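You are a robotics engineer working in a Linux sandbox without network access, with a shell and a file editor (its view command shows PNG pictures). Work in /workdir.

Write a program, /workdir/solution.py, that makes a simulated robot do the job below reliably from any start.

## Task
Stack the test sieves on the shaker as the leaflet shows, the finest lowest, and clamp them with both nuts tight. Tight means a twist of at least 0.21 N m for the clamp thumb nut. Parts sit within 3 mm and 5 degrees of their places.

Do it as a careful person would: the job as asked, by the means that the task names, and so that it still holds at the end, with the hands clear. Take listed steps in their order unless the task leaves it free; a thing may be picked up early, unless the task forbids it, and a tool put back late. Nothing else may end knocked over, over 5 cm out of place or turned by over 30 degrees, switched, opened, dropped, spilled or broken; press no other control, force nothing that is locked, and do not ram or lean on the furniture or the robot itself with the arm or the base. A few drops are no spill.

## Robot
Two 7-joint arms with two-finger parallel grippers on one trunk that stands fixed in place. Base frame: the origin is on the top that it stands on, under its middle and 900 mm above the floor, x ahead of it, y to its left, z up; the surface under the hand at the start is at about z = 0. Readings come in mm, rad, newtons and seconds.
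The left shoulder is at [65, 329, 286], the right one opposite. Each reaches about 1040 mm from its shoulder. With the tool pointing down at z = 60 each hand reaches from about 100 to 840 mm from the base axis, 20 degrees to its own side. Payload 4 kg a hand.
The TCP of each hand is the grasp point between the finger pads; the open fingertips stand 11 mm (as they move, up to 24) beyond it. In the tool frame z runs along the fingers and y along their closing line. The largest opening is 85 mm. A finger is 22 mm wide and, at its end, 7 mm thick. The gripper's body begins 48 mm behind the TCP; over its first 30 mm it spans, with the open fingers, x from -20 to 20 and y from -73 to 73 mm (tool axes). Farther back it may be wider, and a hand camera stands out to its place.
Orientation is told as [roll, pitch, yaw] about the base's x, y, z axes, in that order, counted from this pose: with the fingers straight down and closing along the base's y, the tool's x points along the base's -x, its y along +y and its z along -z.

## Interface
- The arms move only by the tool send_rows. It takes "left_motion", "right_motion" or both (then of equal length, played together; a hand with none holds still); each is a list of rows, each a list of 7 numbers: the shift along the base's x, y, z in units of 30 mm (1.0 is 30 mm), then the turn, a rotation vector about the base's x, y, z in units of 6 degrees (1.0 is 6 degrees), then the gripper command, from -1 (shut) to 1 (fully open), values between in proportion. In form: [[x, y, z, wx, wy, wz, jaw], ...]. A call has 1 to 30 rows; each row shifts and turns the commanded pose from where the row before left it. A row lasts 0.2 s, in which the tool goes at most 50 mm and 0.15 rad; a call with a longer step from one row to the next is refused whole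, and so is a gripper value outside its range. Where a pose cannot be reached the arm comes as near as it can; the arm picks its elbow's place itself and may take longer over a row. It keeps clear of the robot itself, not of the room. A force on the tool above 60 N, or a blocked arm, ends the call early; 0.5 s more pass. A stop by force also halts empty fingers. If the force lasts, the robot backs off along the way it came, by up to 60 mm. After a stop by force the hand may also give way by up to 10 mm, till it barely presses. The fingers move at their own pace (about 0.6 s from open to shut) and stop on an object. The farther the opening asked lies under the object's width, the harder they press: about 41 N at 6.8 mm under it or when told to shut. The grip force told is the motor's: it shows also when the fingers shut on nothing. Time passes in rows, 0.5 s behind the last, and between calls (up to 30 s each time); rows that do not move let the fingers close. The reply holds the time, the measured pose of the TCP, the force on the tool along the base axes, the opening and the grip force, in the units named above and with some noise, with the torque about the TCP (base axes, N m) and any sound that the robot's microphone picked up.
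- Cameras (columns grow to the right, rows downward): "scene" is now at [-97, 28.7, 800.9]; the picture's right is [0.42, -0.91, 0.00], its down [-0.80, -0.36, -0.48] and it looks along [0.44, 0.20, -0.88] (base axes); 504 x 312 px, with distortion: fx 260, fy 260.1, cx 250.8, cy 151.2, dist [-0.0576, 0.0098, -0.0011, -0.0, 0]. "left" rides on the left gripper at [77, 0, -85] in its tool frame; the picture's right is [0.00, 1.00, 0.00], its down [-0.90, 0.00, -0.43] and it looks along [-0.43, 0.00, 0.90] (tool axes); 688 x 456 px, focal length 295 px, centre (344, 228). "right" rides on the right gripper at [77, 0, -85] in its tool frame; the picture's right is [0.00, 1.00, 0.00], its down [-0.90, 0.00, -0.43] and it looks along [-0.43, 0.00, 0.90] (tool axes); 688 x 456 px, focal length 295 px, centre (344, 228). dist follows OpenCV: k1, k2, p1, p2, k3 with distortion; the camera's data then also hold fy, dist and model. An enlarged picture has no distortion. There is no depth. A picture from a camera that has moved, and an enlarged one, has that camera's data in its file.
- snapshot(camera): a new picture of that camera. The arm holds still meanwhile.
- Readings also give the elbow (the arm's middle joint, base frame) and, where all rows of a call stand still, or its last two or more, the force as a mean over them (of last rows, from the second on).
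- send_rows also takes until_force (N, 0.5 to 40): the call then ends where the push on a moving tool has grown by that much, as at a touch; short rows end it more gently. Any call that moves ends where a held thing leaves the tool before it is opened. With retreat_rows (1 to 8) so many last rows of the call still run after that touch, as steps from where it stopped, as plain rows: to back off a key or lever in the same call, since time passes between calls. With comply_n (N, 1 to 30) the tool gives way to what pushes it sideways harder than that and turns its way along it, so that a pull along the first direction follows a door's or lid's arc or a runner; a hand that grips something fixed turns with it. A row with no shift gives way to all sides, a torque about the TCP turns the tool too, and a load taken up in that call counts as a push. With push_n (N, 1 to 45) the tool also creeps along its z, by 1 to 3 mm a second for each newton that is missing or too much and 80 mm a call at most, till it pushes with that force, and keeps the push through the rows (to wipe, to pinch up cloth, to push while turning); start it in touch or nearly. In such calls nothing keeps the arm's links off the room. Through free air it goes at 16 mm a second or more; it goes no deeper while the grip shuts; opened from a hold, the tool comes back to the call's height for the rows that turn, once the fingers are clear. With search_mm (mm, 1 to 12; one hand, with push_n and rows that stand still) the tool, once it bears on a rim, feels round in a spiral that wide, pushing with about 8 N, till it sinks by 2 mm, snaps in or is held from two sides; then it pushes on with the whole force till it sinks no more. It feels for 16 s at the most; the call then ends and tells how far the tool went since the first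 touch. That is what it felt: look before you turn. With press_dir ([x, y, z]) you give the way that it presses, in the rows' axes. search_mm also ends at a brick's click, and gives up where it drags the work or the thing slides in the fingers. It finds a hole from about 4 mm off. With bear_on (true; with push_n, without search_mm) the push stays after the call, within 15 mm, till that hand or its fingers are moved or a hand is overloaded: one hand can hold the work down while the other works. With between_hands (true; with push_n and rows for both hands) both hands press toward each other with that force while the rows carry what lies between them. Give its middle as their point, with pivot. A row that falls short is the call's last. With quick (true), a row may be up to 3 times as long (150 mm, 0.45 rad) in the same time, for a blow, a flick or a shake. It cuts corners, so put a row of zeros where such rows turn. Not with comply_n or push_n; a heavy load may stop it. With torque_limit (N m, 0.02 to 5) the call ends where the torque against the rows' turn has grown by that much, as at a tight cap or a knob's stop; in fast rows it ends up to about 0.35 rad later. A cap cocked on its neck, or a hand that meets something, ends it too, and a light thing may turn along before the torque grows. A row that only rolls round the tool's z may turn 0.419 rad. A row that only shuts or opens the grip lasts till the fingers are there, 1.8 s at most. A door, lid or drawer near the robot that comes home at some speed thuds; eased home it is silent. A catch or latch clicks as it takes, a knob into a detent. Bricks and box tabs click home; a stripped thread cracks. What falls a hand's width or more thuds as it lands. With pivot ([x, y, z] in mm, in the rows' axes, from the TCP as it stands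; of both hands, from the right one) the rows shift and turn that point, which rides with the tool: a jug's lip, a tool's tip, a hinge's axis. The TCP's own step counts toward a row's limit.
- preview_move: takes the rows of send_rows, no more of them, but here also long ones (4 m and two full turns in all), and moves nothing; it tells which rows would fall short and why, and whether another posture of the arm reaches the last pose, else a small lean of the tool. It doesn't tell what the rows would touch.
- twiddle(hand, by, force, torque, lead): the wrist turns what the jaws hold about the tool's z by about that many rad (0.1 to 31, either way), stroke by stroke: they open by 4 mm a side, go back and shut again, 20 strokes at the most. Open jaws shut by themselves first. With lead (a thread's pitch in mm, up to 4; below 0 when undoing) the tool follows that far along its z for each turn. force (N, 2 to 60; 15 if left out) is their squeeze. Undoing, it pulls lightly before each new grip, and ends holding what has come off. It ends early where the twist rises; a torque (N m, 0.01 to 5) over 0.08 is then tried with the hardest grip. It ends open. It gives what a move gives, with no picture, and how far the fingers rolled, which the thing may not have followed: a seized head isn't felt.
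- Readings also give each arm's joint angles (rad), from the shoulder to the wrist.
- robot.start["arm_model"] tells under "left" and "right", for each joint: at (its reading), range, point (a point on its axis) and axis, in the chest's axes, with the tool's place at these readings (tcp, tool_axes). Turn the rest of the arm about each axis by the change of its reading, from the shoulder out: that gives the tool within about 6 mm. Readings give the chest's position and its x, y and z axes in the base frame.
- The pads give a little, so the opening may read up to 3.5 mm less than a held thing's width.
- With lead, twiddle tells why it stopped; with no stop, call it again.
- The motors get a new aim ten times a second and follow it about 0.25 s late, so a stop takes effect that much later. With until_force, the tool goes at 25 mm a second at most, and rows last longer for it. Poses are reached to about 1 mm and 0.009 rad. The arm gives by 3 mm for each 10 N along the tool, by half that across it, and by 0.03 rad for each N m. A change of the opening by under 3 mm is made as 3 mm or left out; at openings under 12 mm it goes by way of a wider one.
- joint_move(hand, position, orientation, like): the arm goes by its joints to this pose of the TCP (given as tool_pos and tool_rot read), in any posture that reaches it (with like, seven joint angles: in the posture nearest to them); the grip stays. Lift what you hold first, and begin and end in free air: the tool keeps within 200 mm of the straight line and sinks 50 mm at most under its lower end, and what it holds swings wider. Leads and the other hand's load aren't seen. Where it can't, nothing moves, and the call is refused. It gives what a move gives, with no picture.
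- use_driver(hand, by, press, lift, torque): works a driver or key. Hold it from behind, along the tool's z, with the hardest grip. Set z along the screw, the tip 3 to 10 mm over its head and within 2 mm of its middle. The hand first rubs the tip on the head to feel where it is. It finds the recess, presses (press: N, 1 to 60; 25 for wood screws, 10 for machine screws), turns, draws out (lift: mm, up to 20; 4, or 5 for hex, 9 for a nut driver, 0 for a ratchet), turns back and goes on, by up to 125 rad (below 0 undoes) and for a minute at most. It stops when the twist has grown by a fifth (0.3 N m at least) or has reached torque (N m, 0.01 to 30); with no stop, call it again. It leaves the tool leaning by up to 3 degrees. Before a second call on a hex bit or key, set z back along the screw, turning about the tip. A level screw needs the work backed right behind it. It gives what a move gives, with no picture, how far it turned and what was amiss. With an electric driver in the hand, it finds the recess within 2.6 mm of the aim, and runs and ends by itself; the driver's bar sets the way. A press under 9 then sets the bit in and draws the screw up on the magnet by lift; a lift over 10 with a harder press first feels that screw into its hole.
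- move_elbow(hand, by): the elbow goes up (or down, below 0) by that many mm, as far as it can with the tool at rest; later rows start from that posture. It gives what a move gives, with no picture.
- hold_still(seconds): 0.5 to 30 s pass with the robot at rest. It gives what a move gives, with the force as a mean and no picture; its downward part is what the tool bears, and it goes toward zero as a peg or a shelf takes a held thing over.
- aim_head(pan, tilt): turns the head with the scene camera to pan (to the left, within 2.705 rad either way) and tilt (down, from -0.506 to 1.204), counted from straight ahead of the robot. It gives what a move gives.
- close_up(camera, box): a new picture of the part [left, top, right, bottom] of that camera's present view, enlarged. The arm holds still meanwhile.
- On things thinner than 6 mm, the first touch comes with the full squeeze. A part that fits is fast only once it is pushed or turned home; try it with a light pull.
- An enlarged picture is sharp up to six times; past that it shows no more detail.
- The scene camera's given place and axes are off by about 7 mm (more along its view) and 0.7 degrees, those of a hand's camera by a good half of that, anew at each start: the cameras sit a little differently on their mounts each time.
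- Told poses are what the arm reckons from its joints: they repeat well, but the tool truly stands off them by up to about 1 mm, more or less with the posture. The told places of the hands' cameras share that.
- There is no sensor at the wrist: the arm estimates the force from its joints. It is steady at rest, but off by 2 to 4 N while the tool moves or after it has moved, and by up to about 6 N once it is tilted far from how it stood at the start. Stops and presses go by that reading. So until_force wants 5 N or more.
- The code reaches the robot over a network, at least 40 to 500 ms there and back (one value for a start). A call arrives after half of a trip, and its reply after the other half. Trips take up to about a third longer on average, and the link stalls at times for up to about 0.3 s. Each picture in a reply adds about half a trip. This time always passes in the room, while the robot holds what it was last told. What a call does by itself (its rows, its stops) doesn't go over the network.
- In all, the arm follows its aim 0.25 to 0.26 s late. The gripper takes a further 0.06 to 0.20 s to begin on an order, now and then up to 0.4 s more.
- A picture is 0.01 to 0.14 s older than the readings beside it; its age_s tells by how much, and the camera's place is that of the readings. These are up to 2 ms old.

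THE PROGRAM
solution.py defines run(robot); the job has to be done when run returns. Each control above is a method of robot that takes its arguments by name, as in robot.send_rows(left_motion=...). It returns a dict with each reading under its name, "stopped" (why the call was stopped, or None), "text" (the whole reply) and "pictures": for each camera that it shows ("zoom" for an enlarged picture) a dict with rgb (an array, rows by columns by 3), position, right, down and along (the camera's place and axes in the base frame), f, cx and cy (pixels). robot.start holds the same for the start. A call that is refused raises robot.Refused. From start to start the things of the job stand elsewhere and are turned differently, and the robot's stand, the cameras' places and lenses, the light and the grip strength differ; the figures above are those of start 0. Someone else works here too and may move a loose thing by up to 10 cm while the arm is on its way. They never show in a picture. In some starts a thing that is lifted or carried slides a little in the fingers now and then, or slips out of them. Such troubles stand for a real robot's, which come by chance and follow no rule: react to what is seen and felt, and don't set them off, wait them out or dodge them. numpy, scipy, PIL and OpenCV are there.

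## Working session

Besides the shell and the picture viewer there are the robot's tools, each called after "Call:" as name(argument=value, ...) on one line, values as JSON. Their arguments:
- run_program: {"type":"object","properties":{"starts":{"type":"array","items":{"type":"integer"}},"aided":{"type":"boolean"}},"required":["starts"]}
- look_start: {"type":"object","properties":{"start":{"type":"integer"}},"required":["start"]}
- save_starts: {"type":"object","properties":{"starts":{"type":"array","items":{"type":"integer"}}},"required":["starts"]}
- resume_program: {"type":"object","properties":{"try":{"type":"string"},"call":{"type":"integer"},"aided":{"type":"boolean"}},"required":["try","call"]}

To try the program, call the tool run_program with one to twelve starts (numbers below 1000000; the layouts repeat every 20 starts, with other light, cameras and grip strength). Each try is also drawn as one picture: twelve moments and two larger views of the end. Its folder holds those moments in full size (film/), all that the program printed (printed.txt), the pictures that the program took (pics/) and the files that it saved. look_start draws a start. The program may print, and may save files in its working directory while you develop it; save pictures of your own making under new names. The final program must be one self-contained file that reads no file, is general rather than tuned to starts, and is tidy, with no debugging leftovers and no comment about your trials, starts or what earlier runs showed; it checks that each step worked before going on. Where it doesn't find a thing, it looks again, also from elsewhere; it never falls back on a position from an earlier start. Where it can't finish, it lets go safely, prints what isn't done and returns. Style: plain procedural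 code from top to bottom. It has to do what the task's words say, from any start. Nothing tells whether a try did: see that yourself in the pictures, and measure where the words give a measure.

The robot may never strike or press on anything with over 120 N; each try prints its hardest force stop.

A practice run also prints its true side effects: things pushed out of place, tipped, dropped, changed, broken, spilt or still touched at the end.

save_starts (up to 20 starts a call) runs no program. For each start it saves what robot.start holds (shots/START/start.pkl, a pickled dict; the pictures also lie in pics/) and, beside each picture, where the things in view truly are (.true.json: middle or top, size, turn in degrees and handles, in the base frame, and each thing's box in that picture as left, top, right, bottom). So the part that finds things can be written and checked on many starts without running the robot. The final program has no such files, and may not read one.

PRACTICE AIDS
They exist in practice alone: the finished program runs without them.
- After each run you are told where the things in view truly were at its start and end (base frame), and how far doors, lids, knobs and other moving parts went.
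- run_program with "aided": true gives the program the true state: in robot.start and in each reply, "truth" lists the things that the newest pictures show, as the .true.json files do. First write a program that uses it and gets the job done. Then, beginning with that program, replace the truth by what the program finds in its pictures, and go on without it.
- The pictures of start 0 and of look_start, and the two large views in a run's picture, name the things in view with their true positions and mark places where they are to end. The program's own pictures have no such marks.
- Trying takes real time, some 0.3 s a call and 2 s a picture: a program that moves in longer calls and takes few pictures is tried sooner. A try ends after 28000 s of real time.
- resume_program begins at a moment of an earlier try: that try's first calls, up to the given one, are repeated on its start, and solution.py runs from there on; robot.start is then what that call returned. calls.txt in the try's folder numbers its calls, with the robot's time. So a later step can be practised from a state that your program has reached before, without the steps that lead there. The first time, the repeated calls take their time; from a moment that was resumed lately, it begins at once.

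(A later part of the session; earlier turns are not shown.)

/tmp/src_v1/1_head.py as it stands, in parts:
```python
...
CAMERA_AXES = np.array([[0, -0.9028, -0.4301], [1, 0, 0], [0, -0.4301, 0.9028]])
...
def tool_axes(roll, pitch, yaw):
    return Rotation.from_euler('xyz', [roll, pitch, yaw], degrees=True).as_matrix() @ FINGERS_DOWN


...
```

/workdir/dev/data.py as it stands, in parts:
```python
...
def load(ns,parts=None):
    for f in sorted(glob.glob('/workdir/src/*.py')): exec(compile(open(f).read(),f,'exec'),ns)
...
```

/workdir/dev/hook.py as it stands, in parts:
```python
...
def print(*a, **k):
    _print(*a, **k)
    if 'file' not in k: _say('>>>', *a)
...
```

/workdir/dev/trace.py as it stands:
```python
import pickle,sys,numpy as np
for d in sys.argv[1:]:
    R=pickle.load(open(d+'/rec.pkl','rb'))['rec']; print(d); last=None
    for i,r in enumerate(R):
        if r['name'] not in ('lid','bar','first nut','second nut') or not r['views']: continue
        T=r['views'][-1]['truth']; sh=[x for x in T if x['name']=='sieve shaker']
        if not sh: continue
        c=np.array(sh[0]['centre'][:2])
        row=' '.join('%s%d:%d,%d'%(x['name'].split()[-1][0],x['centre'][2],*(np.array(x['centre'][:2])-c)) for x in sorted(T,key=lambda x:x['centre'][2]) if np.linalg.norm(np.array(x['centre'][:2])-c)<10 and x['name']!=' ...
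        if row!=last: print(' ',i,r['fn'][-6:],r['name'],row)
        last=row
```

```bash
cd /workdir && grep -E "^c(10[3-9]|11[0-9]|12[0-2]|19[0-9]|20[0-9]) " runs/019_start73/moves.txt | cut -c1-230; ls runs/019_start73 runs/019_start73/pics | head -40
```

```text
c103 202.8 send_rows right 1x [ 0.  0. 35.]  -> [306.3  59.7 330.8] [  0.4  -0.2 143.8] F [0.6 0.8 0.9] o 66.0 q 1.00 0.37 0.01 1.32 -0.01 1.46 -1.63 
c104 206.6 joint_move right 0x [ 438.8 -154.1  340.6]  -> [ 438.7 -154.4  339.7] [  0.2  -0.4 145. ] F [0.4 0.6 0.8] o 66.0 q 0.45 0.26 0.03 1.45 -0.01 1.44 -1.03 
c105 209.1 joint_move right 0x [ 429.4 -381.1  350.4]  -> [ 429.2 -381.1  349.7] [ -0.2  -0.5 146.7] F [0.6 1.6 0.7] o 66.0 q -0.11 0.15 0.04 1.56 -0.01 1.44 -0.43 
c106 211.6 joint_move right 0x [ 308.3 -543.4  360.2]  -> [ 308.1 -543.1  360. ] [  0.    0.1 148.3] F [1.3 0.8 1.1] o 66.0 q -0.56 0.03 0.15 1.66 -0.01 1.45 0.17 
c107 214.0 joint_move right 0x [ 140. -600.  370.]  -> [ 140.1 -599.8  369.7] [ -0.1  -0.1 150. ] F [0.8 2.1 1.4] o 66.0 q -1.24 -0.07 0.04 1.73 0.00 1.49 0.76 
c108 215.1 hold_still right 0x []  -> [ 140.5 -599.9  369.6] [ -0.1  -0.2 150.1] F [0.7 2.1 1.4] o 66.0 q -1.24 -0.07 0.04 1.73 0.00 1.49 0.76 
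c109 216.7 joint_move left 0x [303.4 582.2 356.6]  -> [304.2 582.1 356.2] [  0.3   0.2 175.9] F [-0.8  2.1 -2.2] o 85.2 q -0.90 0.10 -0.10 1.60 0.00 1.45 0.87 
c110 218.9 joint_move left 0x [456.4 463.6 343.3]  -> [456.7 463.7 343.3] [  0.3   0.7 141.7] F [ 0.5  0.1 -1.3] o 85.2 q -0.36 0.26 -0.03 1.45 -0.01 1.44 1.00 
c111 220.8 joint_move left 0x [537.8 256.8 330. ]  -> [537.8 256.6 329.8] [  0.2   1.  107.3] F [ 0.9 -0.7 -0.7] o 85.2 q 0.13 0.41 -0.01 1.26 -0.01 1.46 1.13 
c112 221.9 hold_still left 0x []  -> [537.8 257.1 330. ] [ -0.2   1.3 107.3] F [ 1.7 -0.9 -1.3] o 85.2 q 0.13 0.41 -0.02 1.27 -0.01 1.45 1.13 
c114 223.7 joint_move left 0x [437.8 156.8 330. ]  -> [438.  156.9 329.9] [ -0.3   1.3 107.2] F [ 1.8  1.1 -1.1] o 85.2 q 0.41 0.24 -0.00 1.50 -0.01 1.38 0.85 
c115 224.8 hold_still left 0x []  -> [438.  156.9 329.9] [ -0.2   1.3 107.3] F [ 1.9  1.1 -1. ] o 85.2 q 0.41 0.24 -0.00 1.50 -0.01 1.38 0.85 
c116 226.4 send_rows left 5x [  -0.2   -0.1 -179.3]  -> [437.6 157.4 150.6] [  0.1   1.  107.2] F [ 2.5 -0.2 -0.7] o 85.2 q 0.40 0.43 -0.02 1.86 -0.01 0.84 0.85 
c118 229.3 send_rows left 1x [ 1.6 -3.9  5.1]  -> [439.6 153.  155.8] [  0.2   0.  107.3] F [ 0.8  0.  -2.3] o 72.5 q 0.42 0.44 -0.02 1.83 0.01 0.88 0.83 
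c119 230.2 send_rows left 2x [  0.   0. -65.]  -> [439.3 153.   90.2] [  0.2   0.  107.3] F [-0.3  0.4 -0.4] o 72.5 q 0.42 0.56 -0.02 1.91 0.01 0.68 0.82 
c120 232.8 send_rows left 10x [  0.   0. -45.] 6 -> [439.3 152.9  45.6] [  0.2   0.  107.3] F [-0.7  2.8  0. ] o 72.5 q 0.42 0.65 -0.02 1.94 0.02 0.56 0.82 
c121 234.1 send_rows left 3x [ -0.  -0. 110.]  -> [439.7 153.1 155.8] [  0.1   0.  107.3] F [ 0.8  1.2 -1.7] o 72.5 q 0.43 0.44 -0.01 1.83 0.00 0.87 0.84 
c122 235.9 send_rows left 5x [  0.    0.  178.8]  -> [439.7 152.9 335. ] [  0.1   0.  107.3] F [-0.5  0.3 -1.9] o 72.5 q 0.42 0.26 -0.02 1.46 0.00 1.42 0.83 
c190 386.7 joint_move left 0x [290.6 576.7 360. ]  -> [290.7 576.6 360.1] [  -0.7    0.8 -136.1] F [-0.4  0.  -2.4] o 85.2 q -0.95 0.05 -0.15 1.63 0.02 1.44 0.03 
c191 389.5 joint_move left 0x [429.3 466.5 350. ]  -> [429.7 465.9 350.6] [   0.2    1.8 -122.2] F [ 0.9  1.4 -1.6] o 85.2 q -0.34 0.18 0.00 1.52 0.02 1.42 -0.67 
c192 392.3 joint_move left 0x [505.9 280.  340. ]  -> [506.4 279.9 340.2] [   2.1    1.7 -108.2] F [ 0.4 -0.7 -2.5] o 85.2 q 0.10 0.30 -0.03 1.40 0.03 1.41 -1.39 
c193 395.1 joint_move left 0x [480.2  55.9 330. ]  -> [480.2  55.9 329.9] [  3.5  -0.4 -94.3] F [ 0.7  0.2 -0.8] o 85.2 q 0.58 0.42 -0.02 1.25 0.03 1.42 -2.10 
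c194 396.1 hold_still left 0x []  -> [480.1  55.9 329.9] [  3.5  -0.4 -94.3] F [ 0.8  0.2 -0.7] o 85.2 q 0.58 0.42 -0.02 1.25 0.03 1.41 -2.10 
c196 397.9 joint_move left 0x [430.2 155.9 330. ]  -> [430.3 156.  330.1] [  3.6  -0.5 -94.3] F [-0.1 -0.9 -0.8] o 85.2 q 0.45 0.19 0.01 1.57 0.01 1.32 -1.94 
c197 398.9 hold_still left 0x []  -> [430.3 155.9 330.1] [  3.5  -0.4 -94.3] F [-0.3 -1.1 -0.9] o 85.2 q 0.45 0.20 0.01 1.57 0.01 1.32 -1.95 
c198 400.5 send_rows left 5x [  -0.1    0.  -180. ]  -> [430.3 156.1 149.9] [  3.9  -0.5 -93.8] F [0.2 0.7 0. ] o 85.2 q 0.46 0.39 0.02 1.94 0.02 0.74 -1.96 
c200 403.5 send_rows left 1x [8.  1.1 5.7]  -> [437.6 157.  155.4] [  0.1   0.2 -93.8] F [ 0.5  0.8 -1.9] o 72.5 q 0.44 0.43 0.01 1.84 0.00 0.87 -1.93 
c201 404.3 send_rows left 1x [ 1.  -2.6 -4.2]  -> [439.8 155.  151.2] [  0.   -0.2 -93.3] F [ 1.2  1.4 -2.4] o 72.5 q 0.43 0.44 0.01 1.84 -0.01 0.86 -1.93 
c202 405.3 send_rows left 2x [  0.   0. -65.]  -> [439.3 154.7  86.6] [  0.   -0.3 -93.3] F [ 0.   0.1 -0.4] o 72.5 q 0.44 0.56 0.01 1.92 -0.02 0.67 -1.92 
c203 407.6 send_rows left 9x [  0.   0. -45.] 6 -> [439.1 154.7  41.3] [  0.   -0.3 -93.3] F [-0.3  2.2 -0.2] o 72.5 q 0.43 0.65 0.00 1.95 -0.01 0.54 -1.93 
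c205 409.5 send_rows left 1x [0. 0. 0.]  -> [439.1 154.4  41.4] [  0.   -0.3 -93.3] F [-0.2  1.7 -0.1] o 57.6 q 0.43 0.65 0.00 1.95 -0.01 0.54 -1.93 
c206 410.3 send_rows left 1x [ 0.2 -3.  -4.3]  -> [439.1 154.3  41.3] [ -0.1  -0.1 -93.2] F [-2.6  6.2  8.7] o 57.6 q 0.43 0.65 0.01 1.95 -0.01 0.54 -1.93 
c207 411.6 send_rows left 3x [ -0.5   0.1 109.9]  -> [438.8 151.6 147.1] [  0.   -0.3 -93.3] F [-0.1  0.3 -1.9] o 57.6 q 0.45 0.45 0.02 1.85 -0.02 0.84 -1.93 
c208 413.2 send_rows left 5x [  0.    0.  178.8]  -> [438.2 151.3 326.3] [  0.   -0.2 -93.3] F [ 0.3  0.6 -3.3] o 57.6 q 0.46 0.26 0.04 1.49 -0.01 1.39 -1.94 
c209 418.0 joint_move left 0x [430.4 379.6 340.9]  -> [429.9 380.1 340.6] [   0.1   -0.2 -112.1] F [-0.1  0.3 -1.7] o 57.6 q -0.10 0.15 0.04 1.59 -0.01 1.41 -1.04 
runs/019_start73:
calls.txt
film
film.png
log.txt
moves.txt
pics
printed.txt
rec.pkl
sheet0.jpg
solution.py

runs/019_start73/pics:
000_left.json
000_left.png
000_right.json
000_right.png
000_scene.json
000_scene.png
010_right.json
010_right.png
013_right.json
013_right.png
018_right.json
018_right.png
025_right.json
025_right.png
030_right.json
030_right.png
034_right.json
034_right.png
037_right.json
037_right.png
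052_left.json
052_left.png
055_left.json
055_left.png
060_left.json
060_left.png
068_left.json
```

```bash
cd /workdir && cat runs/019_start73/pics/000_left.json; echo; ls runs/019_start73/pics | tail -50 | tr '\n' ' '; python3 - <<'E'
import pickle,numpy as np,glob,re
np.set_printoptions(precision=2,suppress=True,linewidth=200)
exec(open('src/1_head.py').read())
R=pickle.load(open('runs/019_start73/rec.pkl','rb'))
for r in R['rec']:
    for v in r['views']:
        print(r['fn'],r['name'],v['hand'],v['tool'][1],v['told'][1],v['f'],v['centre'], v['eye']-v['told'][1])
E
```

```text
{"position": [352.8, 167.9, 375.3], "right": [0.0009, 1.0, -0.0003], "down": [0.9029, -0.0007, 0.4301], "along": [0.4301, -0.0007, -0.9029], "f": 294.9, "cx": 344.0, "cy": 228.0, "age_s": 0.019}
101_zoom.json 101_zoom.png 106_zoom.json 106_zoom.png 112_zoom.json 112_zoom.png 113_zoom.json 113_zoom.png 117_zoom.json 117_zoom.png 122_zoom.json 122_zoom.png 137_zoom.json 137_zoom.png 142_zoom.json 142_zoom.png 153_left.json 153_left.png 157_left.json 157_left.png 161_left.json 161_left.png 168_left.json 168_left.png 172_left.json 172_left.png 176_left.json 176_left.png 179_left.json 179_left.png 190_right.json 190_right.png 194_right.json 194_right.png 199_right.json 199_right.png 206_right.json 206_right.png 210_right.json 210_right.png 213_right.json 213_right.png 216_right.json 216_right.png 229_zoom.json 229_zoom.png 233_zoom.json 233_zoom.png 238_zoom.json 238_zoom.png inspect pan right [ 537.24 -319.04  329.57] [ 564.  -245.7  412.5] 1428.9 [871.6 833.1] [ 1.76 -1.21 -0.4 ]
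inspect pan right [ 438.46 -218.54  151.31] [ 464.9 -144.6  233.8] 1018.8 [347.  324.2] [ 1.76 -1.21 -0.38]
pick pan right [ 537.24 -319.04  329.57] [ 564.  -245.7  412.5] 1428.9 [871.6 833.1] [ 1.76 -1.21 -0.4 ]
pick pan right [ 438.46 -218.54  151.31] [ 464.9 -144.6  233.8] 1018.8 [347.  324.2] [ 1.76 -1.21 -0.38]
pick pan right [ 440.06 -221.46   41.21] [ 474.3 -152.7  125.3] 631.4 [346.7  95.8] [ 1.63 -1.36 -0.44]
measure_held pan right [ 439.23 -220.9   330.31] [ 473.1 -152.2  414.6] 634.1 [343.5  97.4] [ 1.64 -1.36 -0.44]
measure_seat pan right [305.02  59.73 294.91] [367.4  15.1 379.1] 1380.3 [345.8 889.8] [-1.62 -1.38 -0.42]
measure_held pan right [304.98  59.56 294.81] [367.4  15.  379. ] 634.3 [344.6  98.4] [-1.62 -1.38 -0.42]
measure_held pan right [366.52  12.84 101.31] [428.6 -32.2 185.5] 634.3 [344.6  98.4] [-1.62 -1.38 -0.43]
sight_seated pan right [365.98  11.6  119.57] [428.4 -32.9 203.8] 896.5 [346.5 191. ] [-1.6  -1.4  -0.43]
inspect 200 um sieve left [537.2  258.24 325.63] [559.1 186.7 411.5] 1446.0 [-166.4  847.8] [ 1.72 -6.28 12.36]
inspect 200 um sieve left [437.43 158.49 146.06] [459.8  86.7 231.6] 1018.8 [345.2 327.7] [ 1.79 -6.31 12.33]
inspect 200 um sieve left [480.48  52.98 325.65] [481.1 130.7 408.9] 1344.8 [612.5 957.1] [-0.06  6.92 12.13]
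inspect 200 um sieve left [430.63 153.32 145.5 ] [429.9 231.2 228.6] 1018.8 [345.2 324.2] [-0.22  6.94 12.12]
pick 200 um sieve left [480.48  52.98 325.65] [481.1 130.7 408.9] 1344.8 [612.5 957.1] [-0.06  6.92 12.13]
pick 200 um sieve left [430.63 153.32 145.5 ] [429.9 231.2 228.6] 1018.8 [345.2 324.2] [-0.22  6.94 12.12]
pick 200 um sieve left [439.26 151.44  37.15] [443.7 228.6 120.8] 634.1 [345.6  92.1] [ 0.57  6.84 12.17]
```

```bash
cd /workdir && head -12 runs/019_start73/calls.txt | cut -c1-250; grep -nE "^ *(11[5-8]|20[3-6])\b" runs/019_start73/calls.txt | cut -c1-400
```

```text
1 1.3 s send_rows
2 3.8 s joint_move
3 6.5 s joint_move
4 9.2 s joint_move
5 10.2 s hold_still
6 11.9 s joint_move
7 13.0 s hold_still
8 13.1 s snapshot
9 15.6 s joint_move
10 16.7 s hold_still
11 16.8 s snapshot
12 18.7 s joint_move
115:115 224.8 s hold_still
116:116 226.4 s send_rows
117:117 226.4 s close_up
118:118 229.3 s send_rows
203:203 407.6 s send_rows
204:204 407.7 s close_up
205:205 409.5 s send_rows
206:206 410.3 s send_rows
```

```bash
cd /workdir && cat > /tmp/off.py <<'E'
import pickle,numpy as np,glob,re,sys,json,os
np.set_printoptions(precision=2,suppress=True,linewidth=200)
exec(open('src/1_head.py').read())
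d='runs/019_start73'
R=pickle.load(open(d+'/rec.pkl','rb'))
L=[]
for l in open(d+'/moves.txt'):
    m=re.match(r'c(\d+) \S+ \S+ (\w+) .*-> \[(.*?)\] \[(.*?)\]',l)
    if m: L.append((int(m[1]),m[2],np.array(m[3].split(),float),np.array(m[4].split(),float)))
views=[v for s in R['surveys'] for v in s['views']]+[v for r in R['rec'] for v in r['views']]
nxt={a[0] for a in L}
for v in views:
    c=[x for x in L if x[1]==v['hand'] and x[0]+1 not in nxt]
    x=min(c,key=lambda x:np.linalg.norm(x[2]-v['tool'][1]))
    T=tool_axes(*x[3])
    print(v['hand'],x[0],(v['told'][1]-x[2])@T,np.degrees(Rotation.from_matrix(CAMERA_AXES.T@T.T@v['told'][0]).as_rotvec()))
print(R['surveys'][0]['w']['mount'])
for d in sorted(glob.glob('runs/01[68]_start*')):
    R=pickle.load(open(d+'/rec.pkl','rb')); m=R['surveys'][0]['w']['mount']
    print(d,m['left'][:3],np.degrees(m['left'][3:]),m['right'][:3],np.degrees(m['right'][3:]))
E
python3 /tmp/off.py | awk 'NR<=16 || NR>40'
```

```text
right 7 [ 76.82  -0.21 -83.75] [-0.   -0.04 -0.04]
right 10 [ 76.53  -0.39 -83.83] [-0.03 -0.07 -0.1 ]
right 14 [ 76.35  -0.   -83.74] [-0.11  0.05  0.  ]
right 19 [ 76.73  -0.09 -83.92] [-0.01  0.08  0.01]
right 23 [ 76.74  -0.31 -83.59] [ 0.06  0.07 -0.01]
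right 26 [ 76.6   -0.08 -83.86] [ 0.06 -0.05 -0.01]
right 29 [ 77.1   -0.04 -83.69] [ 0.01 -0.05 -0.  ]
left 40 [ 74.71  -0.73 -79.78] [-0.08 -0.04 -0.05]
left 43 [ 74.78  -0.31 -79.86] [-0.04 -0.11 -0.  ]
left 47 [ 75.25   0.1  -79.72] [ 0.09 -0.02  0.03]
left 53 [ 74.88   0.94 -79.85] [-0.03  0.05  0.04]
left 57 [ 75.08   0.78 -80.04] [0.04 0.07 0.01]
left 60 [ 74.03   0.04 -80.01] [-0.11  0.06 -0.01]
left 63 [ 74.18  -0.01 -79.89] [-0.06  0.03  0.  ]
left 126 [ 74.47  -0.65 -79.98] [-0.06 -0.07 -0.05]
left 129 [ 74.89  -0.53 -79.61] [ 0.01 -0.1  -0.06]
left 194 [ 74.11   0.25 -79.65] [-0.11  0.04 -0.  ]
left 198 [ 74.22   0.03 -79.53] [-0.09  0.1   0.03]
left 194 [ 74.11   0.25 -79.65] [-0.11  0.04 -0.  ]
left 198 [ 74.22   0.03 -79.53] [-0.09  0.1   0.03]
left 203 [ 73.62   0.34 -79.89] [-0.03  0.   -0.01]
{'right': array([ 2.07,  0.25,  0.61,  0.01, -0.  , -0.  ]), 'left': array([  0.18,  -0.88, -13.94,  -0.01,   0.01,  -0.  ])}
runs/016_start60 [ 0.81 -1.11  5.44] [ 0.2   0.25 -0.06] [-0.66  2.56 -2.9 ] [-0.04  0.06 -0.19]
runs/016_start61 [-4.    5.47  1.47] [ 0.27 -0.62 -0.19] [-1.36  1.45  0.4 ] [ 0.49 -0.4  -0.11]
runs/016_start63 [ 0.17 -2.3  -7.79] [-0.17 -0.03  0.55] [-0.48  2.06  0.2 ] [-0.05 -0.21  0.29]
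runs/016_start66 [-0.44  1.02 -0.91] [-0.16 -0.06 -0.47] [ 1.49  0.05 -7.69] [-0.03 -0.24 -0.34]
runs/018_start62 [ 3.19 -0.41 -0.28] [ 0.3   0.01 -0.12] [-2.28 -0.19 -5.24] [-0.28 -0.23  0.53]
runs/018_start64 [-0.32 -0.14  4.07] [-0.01  0.15  0.26] [-1.83 -1.5   0.16] [ 0.24  0.06 -0.17]
runs/018_start65 [ 0.4   5.85 -3.87] [-0.12 -0.08  0.13] [-3.27  3.04 -1.5 ] [ 0.22 -0.05  0.18]
runs/018_start67 [-0.87 -0.44  3.93] [-0.   -0.35  0.27] [-2.93  0.39 -8.42] [ 0.46 -0.27  0.21]
runs/018_start68 [ 1.14 -1.94  0.23] [ 0.16 -0.16  0.  ] [-3.41  0.34 -6.55] [ 0.58  0.12 -0.18]
runs/018_start69 [ 1.81 -4.37 -2.45] [-0.21 -0.35  0.09] [-1.35  3.96  0.95] [-0.32 -0.64 -0.15]
runs/018_start70 [-2.83 -0.63  3.61] [-0.25  0.05 -0.7 ] [-0.71  0.15  7.49] [-0.13 -0.29  0.01]
runs/018_start71 [-2.51  2.86 -2.5 ] [-0.24 -0.32  0.05] [ 1.18 -4.27  2.42] [0.18 0.39 0.37]
runs/018_start72 [-0.5  -5.5   2.32] [-0.02 -0.06 -0.32] [ 0.41  0.03 -3.63] [ 0.09 -0.07 -0.3 ]
runs/018_start73 [  0.22  -0.34 -13.88] [-0.24  0.33 -0.14] [2.2  0.29 0.92] [ 0.53 -0.23 -0.14]
```

Call:
save_starts(starts=[73,72,68,66,65,69])

```text
shots/73: start.pkl, pics/000_scene.true.json, pics/000_right.true.json, pics/000_left.true.json
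shots/72: start.pkl, pics/000_scene.true.json, pics/000_right.true.json, pics/000_left.true.json
shots/68: start.pkl, pics/000_scene.true.json, pics/000_right.true.json, pics/000_left.true.json
shots/66: start.pkl, pics/000_scene.true.json, pics/000_right.true.json, pics/000_left.true.json
shots/65: start.pkl, pics/000_scene.true.json, pics/000_right.true.json, pics/000_left.true.json
shots/69: start.pkl, pics/000_scene.true.json, pics/000_right.true.json, pics/000_left.true.json
```

```bash
cd /workdir && cat > /tmp/off.py <<'E'
import pickle,numpy as np,glob,re,sys,json,os
np.set_printoptions(precision=2,suppress=True,linewidth=200)
exec(open('src/1_head.py').read())
for d in ['runs/019_start73']+sorted(glob.glob('runs/01[89]_start*')):
  if not os.path.exists(d+'/moves.txt'): print(d,'no moves'); continue
  R=pickle.load(open(d+'/rec.pkl','rb'))
  L=[]
  for l in open(d+'/moves.txt'):
    m=re.match(r'c(\d+) \S+ (\S+) (\w+) .*-> \[(.*?)\] \[(.*?)\]',l)
    if m: L.append((int(m[1]),m[3],np.array(m[4].split(),float),np.array(m[5].split(),float),m[2]))
  views=[v for s in R['surveys'] for v in s['views']]+[v for r in R['rec'] if r['fn']!='pick' for v in r['views']]
  nxt={a[0] for a in L}
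  for hand in('left','right'):
    A=[];y=[];K=[]
    for v in views:
        if v['hand']!=hand: continue
        c=[x for x in L if x[1]==v['hand'] and x[0]+1 not in nxt]
        x=min(c,key=lambda x:np.linalg.norm(x[2]-v['tool'][1]))
        T=v['tool'][0]; A.append(np.c_[T,np.eye(3)]); y.append(v['told'][1]-x[2]); K.append(x)
    A=np.vstack(A); y=np.concatenate(y)
    p=np.linalg.lstsq(A,y,rcond=None)[0]; r=(y-A@p).reshape(-1,3)
    print(d,hand,p,r.std(0))
    for x,e in zip(K,r): print('   ',x[0],x[4],x[2],e)
  break
for k in (73,72,68,66,65,69):
    s=pickle.load(open('shots/%d/start.pkl'%k,'rb')); row=str(k)
    for h in ('left','right'):
        p=s['pictures'][h]; R=tool_axes(*np.degrees(s[h+'_tool_rot'])); t=np.array(s[h+'_tool_pos'])
        row+=' %s %s'%(h,(np.array(p['position'])-t)@R)
    print(row)
E
python3 /tmp/off.py
```

```text
runs/019_start73 left [ 74.81   0.03 -80.26   0.2   -0.75  -0.39] [0.13 0.11 0.14]
    40 hold_still [415.1 230.1 330. ] [-0.06 -0.04 -0.03]
    43 hold_still [350.   89.9 330. ] [0.07 0.18 0.28]
    47 hold_still [310.3 410.1 330. ] [-0.22 -0.   -0.03]
    53 hold_still [230.  180.1 340. ] [-0.04 -0.22  0.06]
    57 hold_still [279.5  90.1 339.9] [ 0.24  0.08 -0.16]
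    60 hold_still [329.5 200.1 340. ] [-0.08 -0.09 -0.03]
    63 hold_still [330.1 170.  340.1] [-0.18  0.01  0.23]
    126 hold_still [395.7 246.3 329.8] [0.21 0.   0.06]
    129 hold_still [330.8 106.1 330.2] [-0.04 -0.17  0.12]
    133 hold_still [290.9 425.8 330.2] [ 0.01 -0.08 -0.05]
    139 hold_still [211.1 196.2 340.1] [-0.09  0.04 -0.04]
    143 hold_still [260.6 106.4 340.1] [ 0.07  0.04 -0.1 ]
    146 hold_still [310.5 215.7 339.8] [0.07 0.04 0.04]
    149 hold_still [310.9 186.1 339.9] [0.01 0.2  0.23]
    112 hold_still [537.8 257.1 330. ] [-0.23  0.08 -0.09]
    116 send_rows [437.6 157.4 150.6] [ 0.23  0.02 -0.27]
    194 hold_still [480.1  55.9 329.9] [ 0.07 -0.13 -0.04]
    198 send_rows [430.3 156.1 149.9] [-0.03  0.02 -0.2 ]
runs/019_start73 right [ 76.83  -0.01 -84.5    0.05  -0.15  -0.8 ] [0.16 0.13 0.16]
    7 hold_still [ 414.8 -170.   330.1] [-0.31 -0.08  0.09]
    10 hold_still [350.1 -30.  329.8] [ 0.03 -0.04 -0.03]
    14 hold_still [ 310.2 -349.7  329.5] [ 0.05 -0.25  0.  ]
    19 hold_still [ 230.1 -120.1  340.1] [0.04 0.09 0.22]
    23 hold_still [279.8 -29.9 339.9] [ 0.11 -0.11 -0.16]
    26 hold_still [ 330.1 -140.   339.9] [0.11 0.04 0.07]
    29 hold_still [ 330.1 -110.   339.6] [ 0.07  0.02 -0.06]
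    159 hold_still [ 395.5 -154.4  330.2] [0.31 0.17 0.05]
    163 hold_still [330.8 -13.9 329.6] [ 0.   -0.05  0.08]
    167 hold_still [ 290.6 -333.9  330.3] [ 0.01  0.05 -0.18]
    173 hold_still [ 210.2 -103.9  340. ] [ 0.18 -0.21 -0.11]
    177 hold_still [260.6 -14.5 339.8] [-0.05  0.02  0.14]
    180 hold_still [ 310.3 -123.7  340.1] [-0.06  0.01 -0.02]
    183 hold_still [310.8 -94.6 340.4] [ 0.08  0.02 -0.07]
    72 hold_still [ 537.2 -319.   329.9] [-0.01  0.08  0.07]
    76 send_rows [ 438.5 -218.7  151.6] [-0.08  0.27  0.11]
    85 send_rows [ 439.3 -220.8  330.5] [-0.12  0.02  0.21]
    90 send_rows [305.   59.7 295.6] [-0.07  0.18 -0.29]
    90 send_rows [305.   59.7 295.6] [-0.11  0.02 -0.39]
    94 send_rows [366.2  13.  101.5] [0.23 0.   0.21]
    99 send_rows [366.3  12.  119.9] [-0.41 -0.24  0.07]
73 left [ 74.7   -0.85 -79.9 ] right [ 76.98  -0.62 -83.82]
72 left [ 77.4   0.  -84.5] right [ 76.62   0.22 -83.98]
68 left [ 76.6   0.4 -84.5] right [ 76.9  -0.4 -84. ]
66 left [ 76.9   -0.75 -84.2 ] right [ 76.63   0.3  -83.85]
65 left [ 77.13  -0.3  -83.75] right [ 76.7  -0.2 -83.6]
69 left [ 77.   -0.2 -84.5] right [ 76.83   0.07 -84.05]
```

```bash
cd /workdir && for d in runs/018_start69 runs/018_start65 runs/016_start66 runs/018_start64; do python3 dev/trace.py $d; grep -E "twiddle|stack  ?[a-z]+[0-9]|turn_nut" $d/log.txt | grep -v measure_stack | cut -c1-220; done
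```

```text
runs/018_start69
  60 nspect lid p59:0,0 s79:0,0 s99:0,0 s119:0,0 s139:0,-1 s159:0,-1 s179:0,-1
  66 e_held lid p59:0,0 s79:0,0 s99:0,0 s119:0,0 s139:0,-1 s159:0,-1 s179:0,-1 l224:1,-1
  67 seated lid p59:0,0 s79:0,0 s99:0,0 s119:0,0 s139:0,0 s159:0,-1 s179:0,-1 l198:0,-1
  74 seated bar p59:0,0 s79:0,0 s99:0,0 s119:0,0 s139:0,0 s159:0,-1 s179:0,-1 l198:0,-1 b216:1,0
  81 seated first nut p59:0,0 s79:0,0 s99:0,0 s119:0,0 s139:0,-1 s159:0,-1 s179:0,-2 l198:0,-2 b216:1,-1
  88 seated second nut p59:0,0 s79:0,0 s99:0,0 s119:1,0 s139:1,-1 s159:1,-1 s179:2,-2 l198:2,-2 b215:1,-1
  1058    stack p59:0,0 s79:0,0 s99:0,0 s119:0,0 s139:0,-1 s159:0,-1 s179:0,-1 l198:0,-1 b216:1,0
  1058    twiddle  [349.3, -77.2, 251.3] [-0.7, -0.1, 0.6] [0.02, -0.2, -0.01] {'fingers rolled': 17.977, 'strokes': 6}
  1130    stack p59:0,0 s79:0,0 s99:0,0 s119:0,0 s139:0,-1 s159:0,-1 s179:0,-2 l198:0,-1 b216:1,-1
  1130    twiddle  [350.3, -77.7, 250.7] [-0.4, -0.9, 1.1] [0.22, 0.02, 0.03] {'fingers rolled': 12.566, 'strokes': 5}
  1194    stack p59:0,0 s79:0,0 s99:0,0 s119:0,0 s139:0,-1 s159:0,-1 s179:0,-2 l198:0,-2 b216:1,-1
  1194    twiddle the twist at the wrist rose to the torque asked for [350.4, -77.5, 248.7] [-0.2, -1.5, -0.3] [0.1, 0.05, 0.02] {'fingers rolled': 6.964, 'strokes': 5}
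  1246 c591 turn_nut  
  1321    stack p59:0,0 s79:0,0 s99:0,0 s119:0,0 s139:1,-1 s159:0,-1 s179:1,-2 l198:1,-2 b216:1,-1
  1321    twiddle  [349.7, 38.0, 253.4] [-0.7, -0.8, -0.1] [0.18, -0.41, -0.03] {'fingers rolled': 15.359, 'strokes': 6}
  1386    stack p59:0,0 s79:0,0 s99:0,0 s119:1,0 s139:1,-1 s159:1,-1 s179:1,-2 l198:2,-2 b216:1,-1
  1386    twiddle  [350.7, 37.9, 251.1] [0.1, -1.6, -0.4] [0.39, -0.22, -0.1] {'fingers rolled': 15.708, 'strokes': 6}
  1459    stack p59:0,0 s79:0,0 s99:0,0 s119:1,0 s139:1,-1 s159:1,-1 s179:2,-2 l198:2,-2 b215:1,-1
  1459    twiddle the twist at the wrist rose to the torque asked for [349.5, 37.6, 248.4] [0.8, -2.1, -0.5] [0.32, -0.15, -0.05] {'fingers rolled': 6.493, 'strokes': 5}
  1508 c639 turn_nut  
  1539    stack p59:0,0 s79:0,0 s99:0,0 s119:1,0 s139:1,-1 s159:1,-1 s179:2,-2 l198:2,-2 b215:1,-1
  1539    twiddle the twist at the wrist rose to the torque asked for [350.3, -77.4, 249.7] [-1.1, -0.2, -0.6] [-0.1, -0.11, -0.01] {'fingers rolled': 0.367, 'strokes': 2}
  1552 c656 turn_nut  
  1583    stack p59:0,0 s79:0,0 s99:0,0 s119:1,0 s139:1,-1 s159:1,-1 s179:2,-2 l198:2,-2 b215:1,-1
  1583    twiddle the twist at the wrist rose to the torque asked for [349.3, 37.7, 249.9] [-0.3, -2.3, 0.2] [0.34, -0.22, 0.08] {'fingers rolled': 0.017, 'strokes': 2}
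  1595 c671 turn_nut  
runs/018_start65
  61 nspect lid p59:0,0 s79:0,0 s99:0,1 s119:1,1 s139:0,0 s159:0,0 s179:0,-1
  67 e_held lid p59:0,0 s79:0,0 s99:0,1 s119:1,1 s139:0,0 s159:0,0 s179:0,-1 l224:0,-1
  68 seated lid p59:0,0 s79:0,0 s99:0,1 s119:1,1 s139:1,0 s159:1,1 s179:1,1 l198:2,2
  71 e_held bar p59:0,0 s79:0,0 s99:0,1 s119:1,1 s139:1,0 s159:1,1 s179:1,1 l198:1,2
  75 seated bar p59:0,0 s79:0,1 s99:0,1 s119:1,1 s139:1,0 s159:1,1 s179:1,1 l198:1,2 b216:0,1
  82 seated first nut p59:0,0 s79:0,0 s99:0,1 s119:1,1 s139:1,0 s159:1,1 s179:1,1 l198:1,2 b216:0,0
  89 e_held second nut p59:0,0 s79:0,1 s99:0,1 s119:1,1 s139:1,1 s159:1,1 s179:1,1 l198:1,2 b216:0,1
  90 seated second nut p59:0,0 s79:0,1 s99:0,1 s119:1,1 s139:1,1 s159:1,1 s179:1,2 l198:1,2 b215:0,1
   898    stack p59:0,0 s79:0,0 s99:0,1 s119:1,1 s139:1,0 s159:1,1 s179:1,1 l198:1,2 b216:0,1
   898    twiddle  [297.0, -11.7, 253.0] [-1.1, 1.0, -1.3] [-0.18, -0.34, -0.23] {'fingers rolled': 14.486, 'strokes': 6}
   961    stack p59:0,0 s79:0,0 s99:0,1 s119:1,1 s139:1,0 s159:1,1 s179:2,1 l198:2,2 b216:1,0
   961    twiddle  [297.3, -11.6, 249.5] [-1.0, 0.5, -0.4] [-0.06, -0.24, -0.2] {'fingers rolled': 15.533, 'strokes': 6}
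  1034    stack p59:0,0 s79:0,0 s99:0,1 s119:1,1 s139:1,0 s159:1,1 s179:1,1 l198:1,2 b216:0,0
  1034    twiddle the twist at the wrist rose to the torque asked for [297.0, -11.3, 249.7] [-0.1, -1.0, -0.6] [0.03, 0.01, -0.05] {'fingers rolled': 7.4, 'strokes': 5}
  1085 c535 turn_nut  
  1162    stack p59:0,0 s79:0,1 s99:0,1 s119:1,1 s139:1,1 s159:1,1 s179:1,2 l198:2,2 b216:0,1
  1162    twiddle  [331.5, 99.1, 250.4] [-1.6, -1.8, 0.3] [0.33, -0.13, -0.15] {'fingers rolled': 16.581, 'strokes': 6}
  1228    stack p59:0,0 s79:0,1 s99:0,1 s119:1,1 s139:1,1 s159:1,1 s179:1,2 l198:1,2 b216:0,1
  1228    twiddle  [331.4, 98.5, 250.1] [-2.9, 0.7, 2.0] [-0.16, -0.34, -0.14] {'fingers rolled': 13.788, 'strokes': 5}
  1291    stack p59:0,0 s79:0,1 s99:0,1 s119:1,1 s139:1,1 s159:1,1 s179:1,2 l198:1,2 b215:0,1
  1291    twiddle the twist at the wrist rose to the torque asked for [331.5, 99.1, 248.0] [-0.5, -0.7, 2.2] [0.12, 0.04, -0.03] {'fingers rolled': 7.4, 'strokes': 5}
  1341 c586 turn_nut  
  1370    stack p59:0,0 s79:0,1 s99:0,1 s119:1,1 s139:1,1 s159:1,1 s179:1,2 l198:1,2 b215:0,1
  1370    twiddle the twist at the wrist rose to the torque asked for [296.3, -11.4, 250.1] [-0.6, -0.4, 1.8] [0.05, -0.29, -0.11] {'fingers rolled': 0.035, 'strokes': 2}
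  1382 c603 turn_nut  
  1409    stack p59:0,0 s79:0,1 s99:0,1 s119:1,1 s139:1,1 s159:1,1 s179:1,2 l198:1,2 b215:0,1
  1409    twiddle the twist at the wrist rose to the torque asked for [331.8, 99.4, 249.4] [-1.4, 0.8, 2.6] [-0.15, -0.2, -0.12] {'fingers rolled': 0.035, 'strokes': 2}
  1430 c618 turn_nut  
runs/016_start66
  57 nspect lid p59:1,0 s79:0,0 s99:1,0 s119:1,0 s139:1,-1 s159:1,-1 s179:0,-1
  62 e_held lid p59:1,0 s79:0,0 s99:1,0 s119:1,0 s139:1,-1 s159:1,-1 s179:0,-1 l224:0,0
  63 seated lid p59:1,0 s79:0,0 s99:1,0 s119:1,0 s139:1,-1 s159:1,-1 s179:1,0 l198:1,0
  70 seated bar p59:1,0 s79:0,0 s99:1,0 s119:1,0 s139:1,-1 s159:1,-1 s179:1,0 l198:1,0 b216:0,1
  77 seated first nut p59:1,0 s79:1,0 s99:1,0 s119:1,0 s139:2,-1 s159:2,-1 s179:2,0 l198:2,0 b216:1,1
  87 seated second nut p59:1,0 s79:1,0 s99:1,0 s119:2,0 s139:2,-1 s159:2,-1 s179:2,0 l198:3,0 b215:1,1
  1001    twiddle  [300.2, -78.4, 251.6] [-1.1, 0.1, 0.4] [-0.14, -0.02, 0.01] {'fingers rolled': 13.963, 'strokes': 5}
  1062    twiddle  [300.3, -78.2, 250.5] [0.8, -0.5, 1.2] [-0.1, 0.2, -0.11] {'fingers rolled': 15.708, 'strokes': 6}
  1134    twiddle the twist at the wrist rose to the torque asked for [300.3, -77.9, 249.1] [0.3, -0.6, 1.4] [0.04, 0.25, -0.07] {'fingers rolled': 7.854, 'strokes': 5}
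  1186 c589 turn_nut  
  1310    twiddle  [300.6, 38.0, 252.7] [1.4, -1.0, -0.2] [-0.02, 0.21, -0.16] {'fingers rolled': 15.359, 'strokes': 6}
  1378    twiddle  [300.1, 37.6, 251.4] [-0.2, -0.2, 1.1] [0.01, 0.11, 0.02] {'fingers rolled': 12.566, 'strokes': 5}
  1442    twiddle the twist at the wrist rose to the torque asked for [300.3, 37.9, 248.7] [1.0, -1.2, 0.4] [0.16, 0.28, -0.12] {'fingers rolled': 10.088, 'strokes': 6}
  1508 c669 turn_nut  
  1524    twiddle the twist at the wrist rose to the torque asked for [300.6, -78.3, 248.9] [0.0, 0.0, -0.3] [-0.01, 0.15, -0.06] {'fingers rolled': 0.017, 'strokes': 2}
  1536 c678 turn_nut  
  1554    twiddle the twist at the wrist rose to the torque asked for [300.4, 37.8, 249.5] [-0.8, -0.9, 0.3] [0.08, -0.1, -0.13] {'fingers rolled': 0.0, 'strokes': 2}
  1566 c685 turn_nut  
runs/018_start64
  58 nspect lid p59:0,1 s79:0,1 s99:0,0 s119:-1,0 s139:-1,0 s159:-1,0 s179:-1,-1
  64 e_held lid p59:0,1 s79:0,1 s99:0,0 s119:-1,0 s139:-1,0 s159:-1,0 s179:-1,-1 l224:-1,-1
  65 seated lid p59:0,1 s79:0,1 s99:0,0 s119:0,0 s139:0,0 s159:-1,0 s179:-1,-1 l198:-1,0
  72 seated bar p59:0,1 s79:0,1 s99:0,0 s119:0,0 s139:0,0 s159:-1,0 s179:-1,-1 l198:-1,0 b216:0,0
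  79 e_held first nut p59:0,0 s79:0,1 s99:0,0 s119:0,0 s139:0,0 s159:-1,-1 s179:-1,-1 l198:-1,-1 b216:0,-1
  80 seated first nut p59:0,0 s79:0,0 s99:0,0 s119:0,-1 s139:0,-1 s159:-1,-1 s179:-1,-2 l198:-1,-1 b216:0,-1
  87 seated second nut p59:0,0 s79:0,1 s99:0,0 s119:-1,0 s139:0,-1 s159:-1,-1 s179:-1,-2 l198:-1,-1 b215:0,-1
   896    stack p59:0,0 s79:0,1 s99:0,0 s119:0,0 s139:0,0 s159:-1,-1 s179:-1,-1 l198:-1,-1 b216:0,-1
   896    twiddle  [349.7, -28.0, 249.9] [0.3, -0.7, 1.0] [0.27, -0.08, -0.25] {'fingers rolled': 17.977, 'strokes': 6}
   964    stack p59:0,0 s79:0,0 s99:0,0 s119:0,0 s139:0,-1 s159:-1,-1 s179:-1,-2 l198:-1,-1 b216:0,-1
   964    twiddle  [349.4, -28.5, 250.1] [-0.7, -0.3, 0.5] [0.15, -0.22, -0.1] {'fingers rolled': 13.09, 'strokes': 5}
  1030    stack p59:0,0 s79:0,0 s99:0,0 s119:0,-1 s139:0,-1 s159:-1,-1 s179:-1,-2 l198:-1,-1 b216:0,-1
  1030    twiddle the twist at the wrist rose to the torque asked for [349.0, -27.7, 248.3] [1.1, -1.3, 1.6] [0.43, -0.15, -0.34] {'fingers rolled': 6.877, 'strokes': 5}
  1082 c541 turn_nut  
  1157    stack p59:0,0 s79:0,0 s99:-1,0 s119:-1,0 s139:-1,-1 s159:-1,-1 s179:-1,-2 l198:-1,-1 b216:0,-1
  1157    twiddle  [350.8, 87.8, 252.9] [-1.1, -0.2, 1.1] [0.22, -0.24, 0.04] {'fingers rolled': 14.486, 'strokes': 6}
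  1219    stack p59:0,0 s79:0,1 s99:-1,0 s119:-1,0 s139:-1,-1 s159:-1,-1 s179:-1,-2 l198:-1,-1 b216:0,-1
  1219    twiddle  [350.5, 88.1, 251.0] [-0.1, -0.1, 0.5] [0.05, -0.14, 0.14] {'fingers rolled': 13.614, 'strokes': 5}
  1281    stack p59:0,0 s79:0,1 s99:0,0 s119:-1,0 s139:0,-1 s159:-1,-1 s179:-1,-2 l198:-1,-1 b215:0,-1
  1281    twiddle the twist at the wrist rose to the torque asked for [350.4, 87.9, 247.4] [-0.2, -0.7, 1.0] [0.26, -0.01, 0.01] {'fingers rolled': 9.652, 'strokes': 6}
  1343 c588 turn_nut  
  1373    stack p59:0,0 s79:0,1 s99:0,0 s119:-1,0 s139:0,-1 s159:-1,-1 s179:-1,-2 l198:-1,-1 b215:0,-1
  1373    twiddle the twist at the wrist rose to the torque asked for [348.9, -27.8, 249.8] [0.8, -0.5, 1.3] [0.22, 0.0, 0.07] {'fingers rolled': 0.017, 'strokes': 2}
  1384 c605 turn_nut  
  1412    stack p59:0,0 s79:0,1 s99:0,0 s119:-1,0 s139:0,-1 s159:-1,-1 s179:-1,-2 l198:-1,-1 b215:0,-1
  1412    twiddle the twist at the wrist rose to the torque asked for [350.3, 88.1, 249.2] [-1.4, -0.9, 0.9] [0.25, -0.28, 0.15] {'fingers rolled': 0.017, 'strokes': 2}
  1423 c620 turn_nut  
```

```bash
cd /workdir && cat > /tmp/sh.py <<'E'
import pickle,sys,numpy as np
np.set_printoptions(precision=1,suppress=True,linewidth=200)
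for d in sys.argv[1:]:
    R=pickle.load(open(d+'/rec.pkl','rb'))['rec']; last=None; out=[]
    for i,r in enumerate(R):
        if not r['views']: continue
        T=r['views'][-1]['truth']; sh=[x for x in T if x['name']=='sieve shaker']
        if not sh: continue
        row=(tuple(sh[0]['centre'][:2]),sh[0]['yaw'])
        if row!=last: out.append('%s/%s %s'%(r['name'][:5],r['fn'][-6:],row))
        last=row
    print(d,' | '.join(out))
    for r in R:
        if 'nut' in r['name'] and r['fn'] in('measure_seat','sight_seated'): print('    ',r['fn'],r['pose'][1],r['views'][-1]['hand'],round(r['q'],2))
E
python3 /tmp/sh.py runs/018_start6{2,4,5,7,9} runs/018_start7{0,1} runs/016_start66; python3 - <<'E'
import json
print(json.dumps(json.load(open('/workdir/shots/73/pics/000_scene.true.json')))[:1500])
E
```

```text
runs/018_start62 pan/nspect ((350.0, 80.0), -90.0)
     measure_seat [350.8 137.8 235. ] left 0.94
     sight_seated [350.6 136.6 228.6] left 0.63
     measure_seat [349.9  21.9 235. ] right 0.99
     sight_seated [350.3  22.1 227.3] right 0.68
runs/018_start64 pan/nspect ((350.0, 30.0), -90.0)
     measure_seat [348.7 -27.9 235. ] right 0.83
     sight_seated [349.8 -28.6 228.6] right 0.7
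     measure_seat [350.2  88.  235. ] left 1.0
     sight_seated [349.9  87.3 228.7] left 0.64
runs/018_start65 pan/nspect ((314.0, 44.0), 73.0)
     measure_seat [296.5 -11.  235. ] right 0.95
     sight_seated [297.1 -10.7 228.2] right 0.65
     measure_seat [331.7  99.1 235. ] left 0.83
     sight_seated [331.9  98.2 229.4] left 0.6
runs/018_start67 pan/nspect ((350.0, 30.0), -90.0)
     measure_seat [350.8  88.  235. ] left 0.85
     sight_seated [350.9  87.6 228.4] left 0.63
     measure_seat [350.8 -27.8 235. ] left 0.97
     sight_seated [350.8 -28.5 228.4] left 0.51
runs/018_start69 pan/nspect ((350.0, -20.0), -90.0)
     measure_seat [350.4 -77.  235. ] right 0.9
     sight_seated [351.2 -77.5 227.6] right 0.64
     measure_seat [349.8  37.3 235. ] left 0.94
     sight_seated [348.9  37.1 228.8] left 0.64
runs/018_start70 pan/nspect ((378.0, 73.0), 47.0)
     measure_seat [338.7  30.4 235. ] right 0.98
     sight_seated [338.6  29.9 228. ] right 0.66
     measure_seat [415.4 114.1 235. ] left 1.05
     sight_seated [415.6 114.2 228.7] left 0.59
runs/018_start71 pan/nspect ((343.0, -20.0), -88.0)
     measure_seat [344.3 -78.1 235. ] right 0.99
     sight_seated [344.7 -78.5 227.1] right 0.7
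     measure_seat [341.   37.6 235. ] right 0.97
     sight_seated [340.4  37.  227.9] right 0.63
runs/016_start66 pan/nspect ((300.0, -20.0), -90.0)
     measure_seat [300.8 -78.4 235. ] right 0.95
     sight_seated [300.7 -78.  228.2] right 0.66
     measure_seat [300.5  37.5 235. ] right 0.97
     sight_seated [301.3  38.3 228.8] right 0.67
{"time_s": 0.0, "things": [{"name": "sieve shaker", "centre": [367.0, 13.0, 123.0], "size": [160.0, 100.0, 223.0], "yaw": 89.0, "tilt": 0, "foot_top_z": [12.0, 235.0], "box": [171, 159, 224, 212]}, {"name": "catch pan", "centre": [440.0, -221.0, 25.0], "size": [58.0, 58.0, 26.0], "yaw": -5.0, "tilt": 0, "foot_top_z": [12.0, 38.0], "box": [244, 158, 256, 171]}, {"name": "test sieve", "centre": [439.0, 155.0, 25.0], "size": [58.0, 58.0, 26.0], "yaw": -134.0, "tilt": 0, "foot_top_z": [12.0, 38.0], "box": [157, 183, 173, 197]}, {"name": "test sieve", "centre": [323.0, -120.0, 25.0], "size": [58.0, 58.0, 26.0], "yaw": -70.0, "tilt": 0, "foot_top_z": [12.0, 38.0], "box": [229, 186, 244, 201]}, {"name": "test sieve", "centre": [260.0, 318.0, 25.0], "size": [58.0, 58.0, 26.0], "yaw": -8.0, "tilt": 0, "foot_top_z": [12.0, 38.0], "box": [114, 236, 135, 255]}, {"name": "test sieve", "centre": [216.0, -138.0, 25.0], "size": [58.0, 58.0, 26.0], "yaw": -36.0, "tilt": 0, "foot_top_z": [12.0, 38.0], "box": [242, 207, 257, 224]}, {"name": "test sieve", "centre": [325.0, 166.0, 25.0], "size": [58.0, 58.0, 26.0], "yaw": 127.0, "tilt": 0, "foot_top_z": [12.0, 38.0], "box": [156, 208, 174, 224]}, {"name": "test sieve", "centre": [310.0, -292.0, 21.0], "size": [58.0, 58.0, 26.0], "yaw": -129.0, "tilt": 23, "foot_top_z": [-6.0, 49.0], "box": [269, 177, 283, 191]}, {"name": "sieve lid", "centre": [410.0, 258.0, 24.0], "size": [58.0, 58.0, 24.0], "yaw": 11.0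, "tilt": 0, "foot_top_z": [12.0, 36.0], "b
```

```bash
cd /workdir && grep -n -B12 -A8 -m1 "cannot go" runs/018_start72/log.txt | cut -c1-260; echo; grep -n -B8 -A8 -m1 "fell short" runs/018_start68/log.txt | cut -c1-260; grep -c . runs/018_start72/printed.txt; head -20 runs/018_start72/printed.txt | cut -c1-400
```

```text
80-   569 c323 measure_held 1000 um sieve #47 q 0.56 at [452.  109.9 264.2] tilt 0.5 err [-1.  -0.1  0.2] true tilt 0 held [ 0.5  0.3 16.5] lean 9.9 open 57.6
81-   573 c326 measure_held 1000 um sieve #48 q 0.53 at [413.6  21.2 183.7] tilt 0.4 err [-1.4  0.2 -0.3] true tilt 0 held [ 0.5  0.3 16.4] lean 9.8 open 57.6
82-   579 c328 lower_into 1000 um sieve True above [ 0.6 -0.4 -0.1] F [-1.2  0.7 -0.3]
83-   582 c331 straighten 1000 um sieve left [-0.4 -0.3  0.4]
84-   584 c334 sight_seated 1000 um sieve #49 q 0.68 at [412.7  20.8 159.5] tilt 0.4 err [-1.3 -0.2  0.5] true tilt 0
85-   588 c337 plan_grasp 1200 um sieve right slant 20 lean 30
86-   614 c351 inspect 1200 um sieve #50 q 0.69 at [ 212.2 -172.9   22.6] tilt 25.1 err [-1.8  0.1  0.6] true tilt 25
87-   614 c351 plan_grasp 1200 um sieve right slant 18 lean 30
88-   626 c359 pick 1200 um sieve #51 q 0.61 at [ 212.9 -173.    21.8] tilt 25.4 err [-201.1 -195.   -57.2] true tilt 0 held [-1.8 -0.  17.1] lean 30.6 open 57.6
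89-   626 c360 measure_held 1200 um sieve #52 q 0.53 at [ 210.4 -138.6  313.9] tilt 25.8 err [-0.6  0.4 -0.1] true tilt 25 held [-1.9  0.2 17.2] lean 31.0 open 57.6
90-   626 c360 plan_placing 1200 um sieve none
91-   626 c360 set_down 1200 um sieve 
92:   626 >>> Trouble: the right arm cannot go there: it found no way there; nothing moved
93-   626 c360 set_down 1200 um sieve 
94-   626 >>> While backing off: the right arm cannot go there: it found no way there; nothing moved
95-   626 c360 set_down 1200 um sieve 
96-   626 >>> While backing off: the right arm cannot go there: it found no way there; nothing moved
97-   626 c360 set_down 1200 um sieve 
98-   626 >>> While backing off: the right arm cannot go there: it found no way there; nothing moved
99-   626 c360 set_down 1200 um sieve 
100-   626 >>> While backing off: the right arm cannot go there: it found no way there; nothing moved

111-   719 c408 measure_held bar #67 q 0.51 at [281.6 -48.3 273.9] tilt 0.8 err [ 0.6 -0.3 -1.1] true tilt 1 held [-0.3  0.2 20.8] lean 1.4 open 26.0
112-   723 c411 measure_held bar #68 q 0.51 at [334.2  -2.3 259.4] tilt 0.1 err [ 0.2 -0.3 -0.6] true tilt 1 held [-0.3  0.3 20.3] lean 1.3 open 26.0
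113-   733 c414 lower_into bar True above [ 0.3  0.2 -1. ] F [-0.2  0.3  5.3]
114-   737 c417 sight_seated bar #69 q 0.68 at [334.7  -1.5 213.8] tilt 0.1 err [ 0.7 -0.5 -2.2] true tilt 0
115-   741 c420 plan_grasp first nut left slant 5 lean 0
116-   773 c436 inspect first nut #70 q 0.54 at [ 185.7 -341.8    7.2] tilt 0.0 err [-0.3  1.2 -0.8] true tilt 0
117-   773 c436 plan_grasp first nut left slant 0 lean 0
118-   786 c445 pick first nut #71 q 0.67 at [ 186.  -341.6    7.3] tilt 0.5 err [   4.   -21.6 -164.7] true tilt 1 held [ 0.6  0.  20.2] lean 0.5 open 30.0
119:   786 >>> Trouble: the left arm fell short of its aim
120-   789 c447 set_down first nut 
121-   789 >>> While backing off: the left arm fell short of its aim
122-   791 c449 set_down first nut 
123-   791 >>> While backing off: the left arm fell short of its aim
124-   794 c451 set_down first nut 
125-   794 >>> While backing off: the left arm fell short of its aim
126-   796 c453 set_down first nut 
127-   796 >>> While backing off: the left arm fell short of its aim
13
Trouble: the right arm cannot go there: it found no way there; nothing moved
While backing off: the right arm cannot go there: it found no way there; nothing moved
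While backing off: the right arm cannot go there: it found no way there; nothing moved
While backing off: the right arm cannot go there: it found no way there; nothing moved
While backing off: the right arm cannot go there: it found no way there; nothing moved
Not done: the 1200 um sieve is not in its place.
Not done: the lid is not in its place.
Not done: the bar is not in its place.
Not done: the first nut is not in its place.
Not done: the second nut is not in its place.
Not done: the first nut is not known to be tight.
Not done: the second nut is not known to be tight.
The 1200 um sieve could not be set down and is still in the hand.
```

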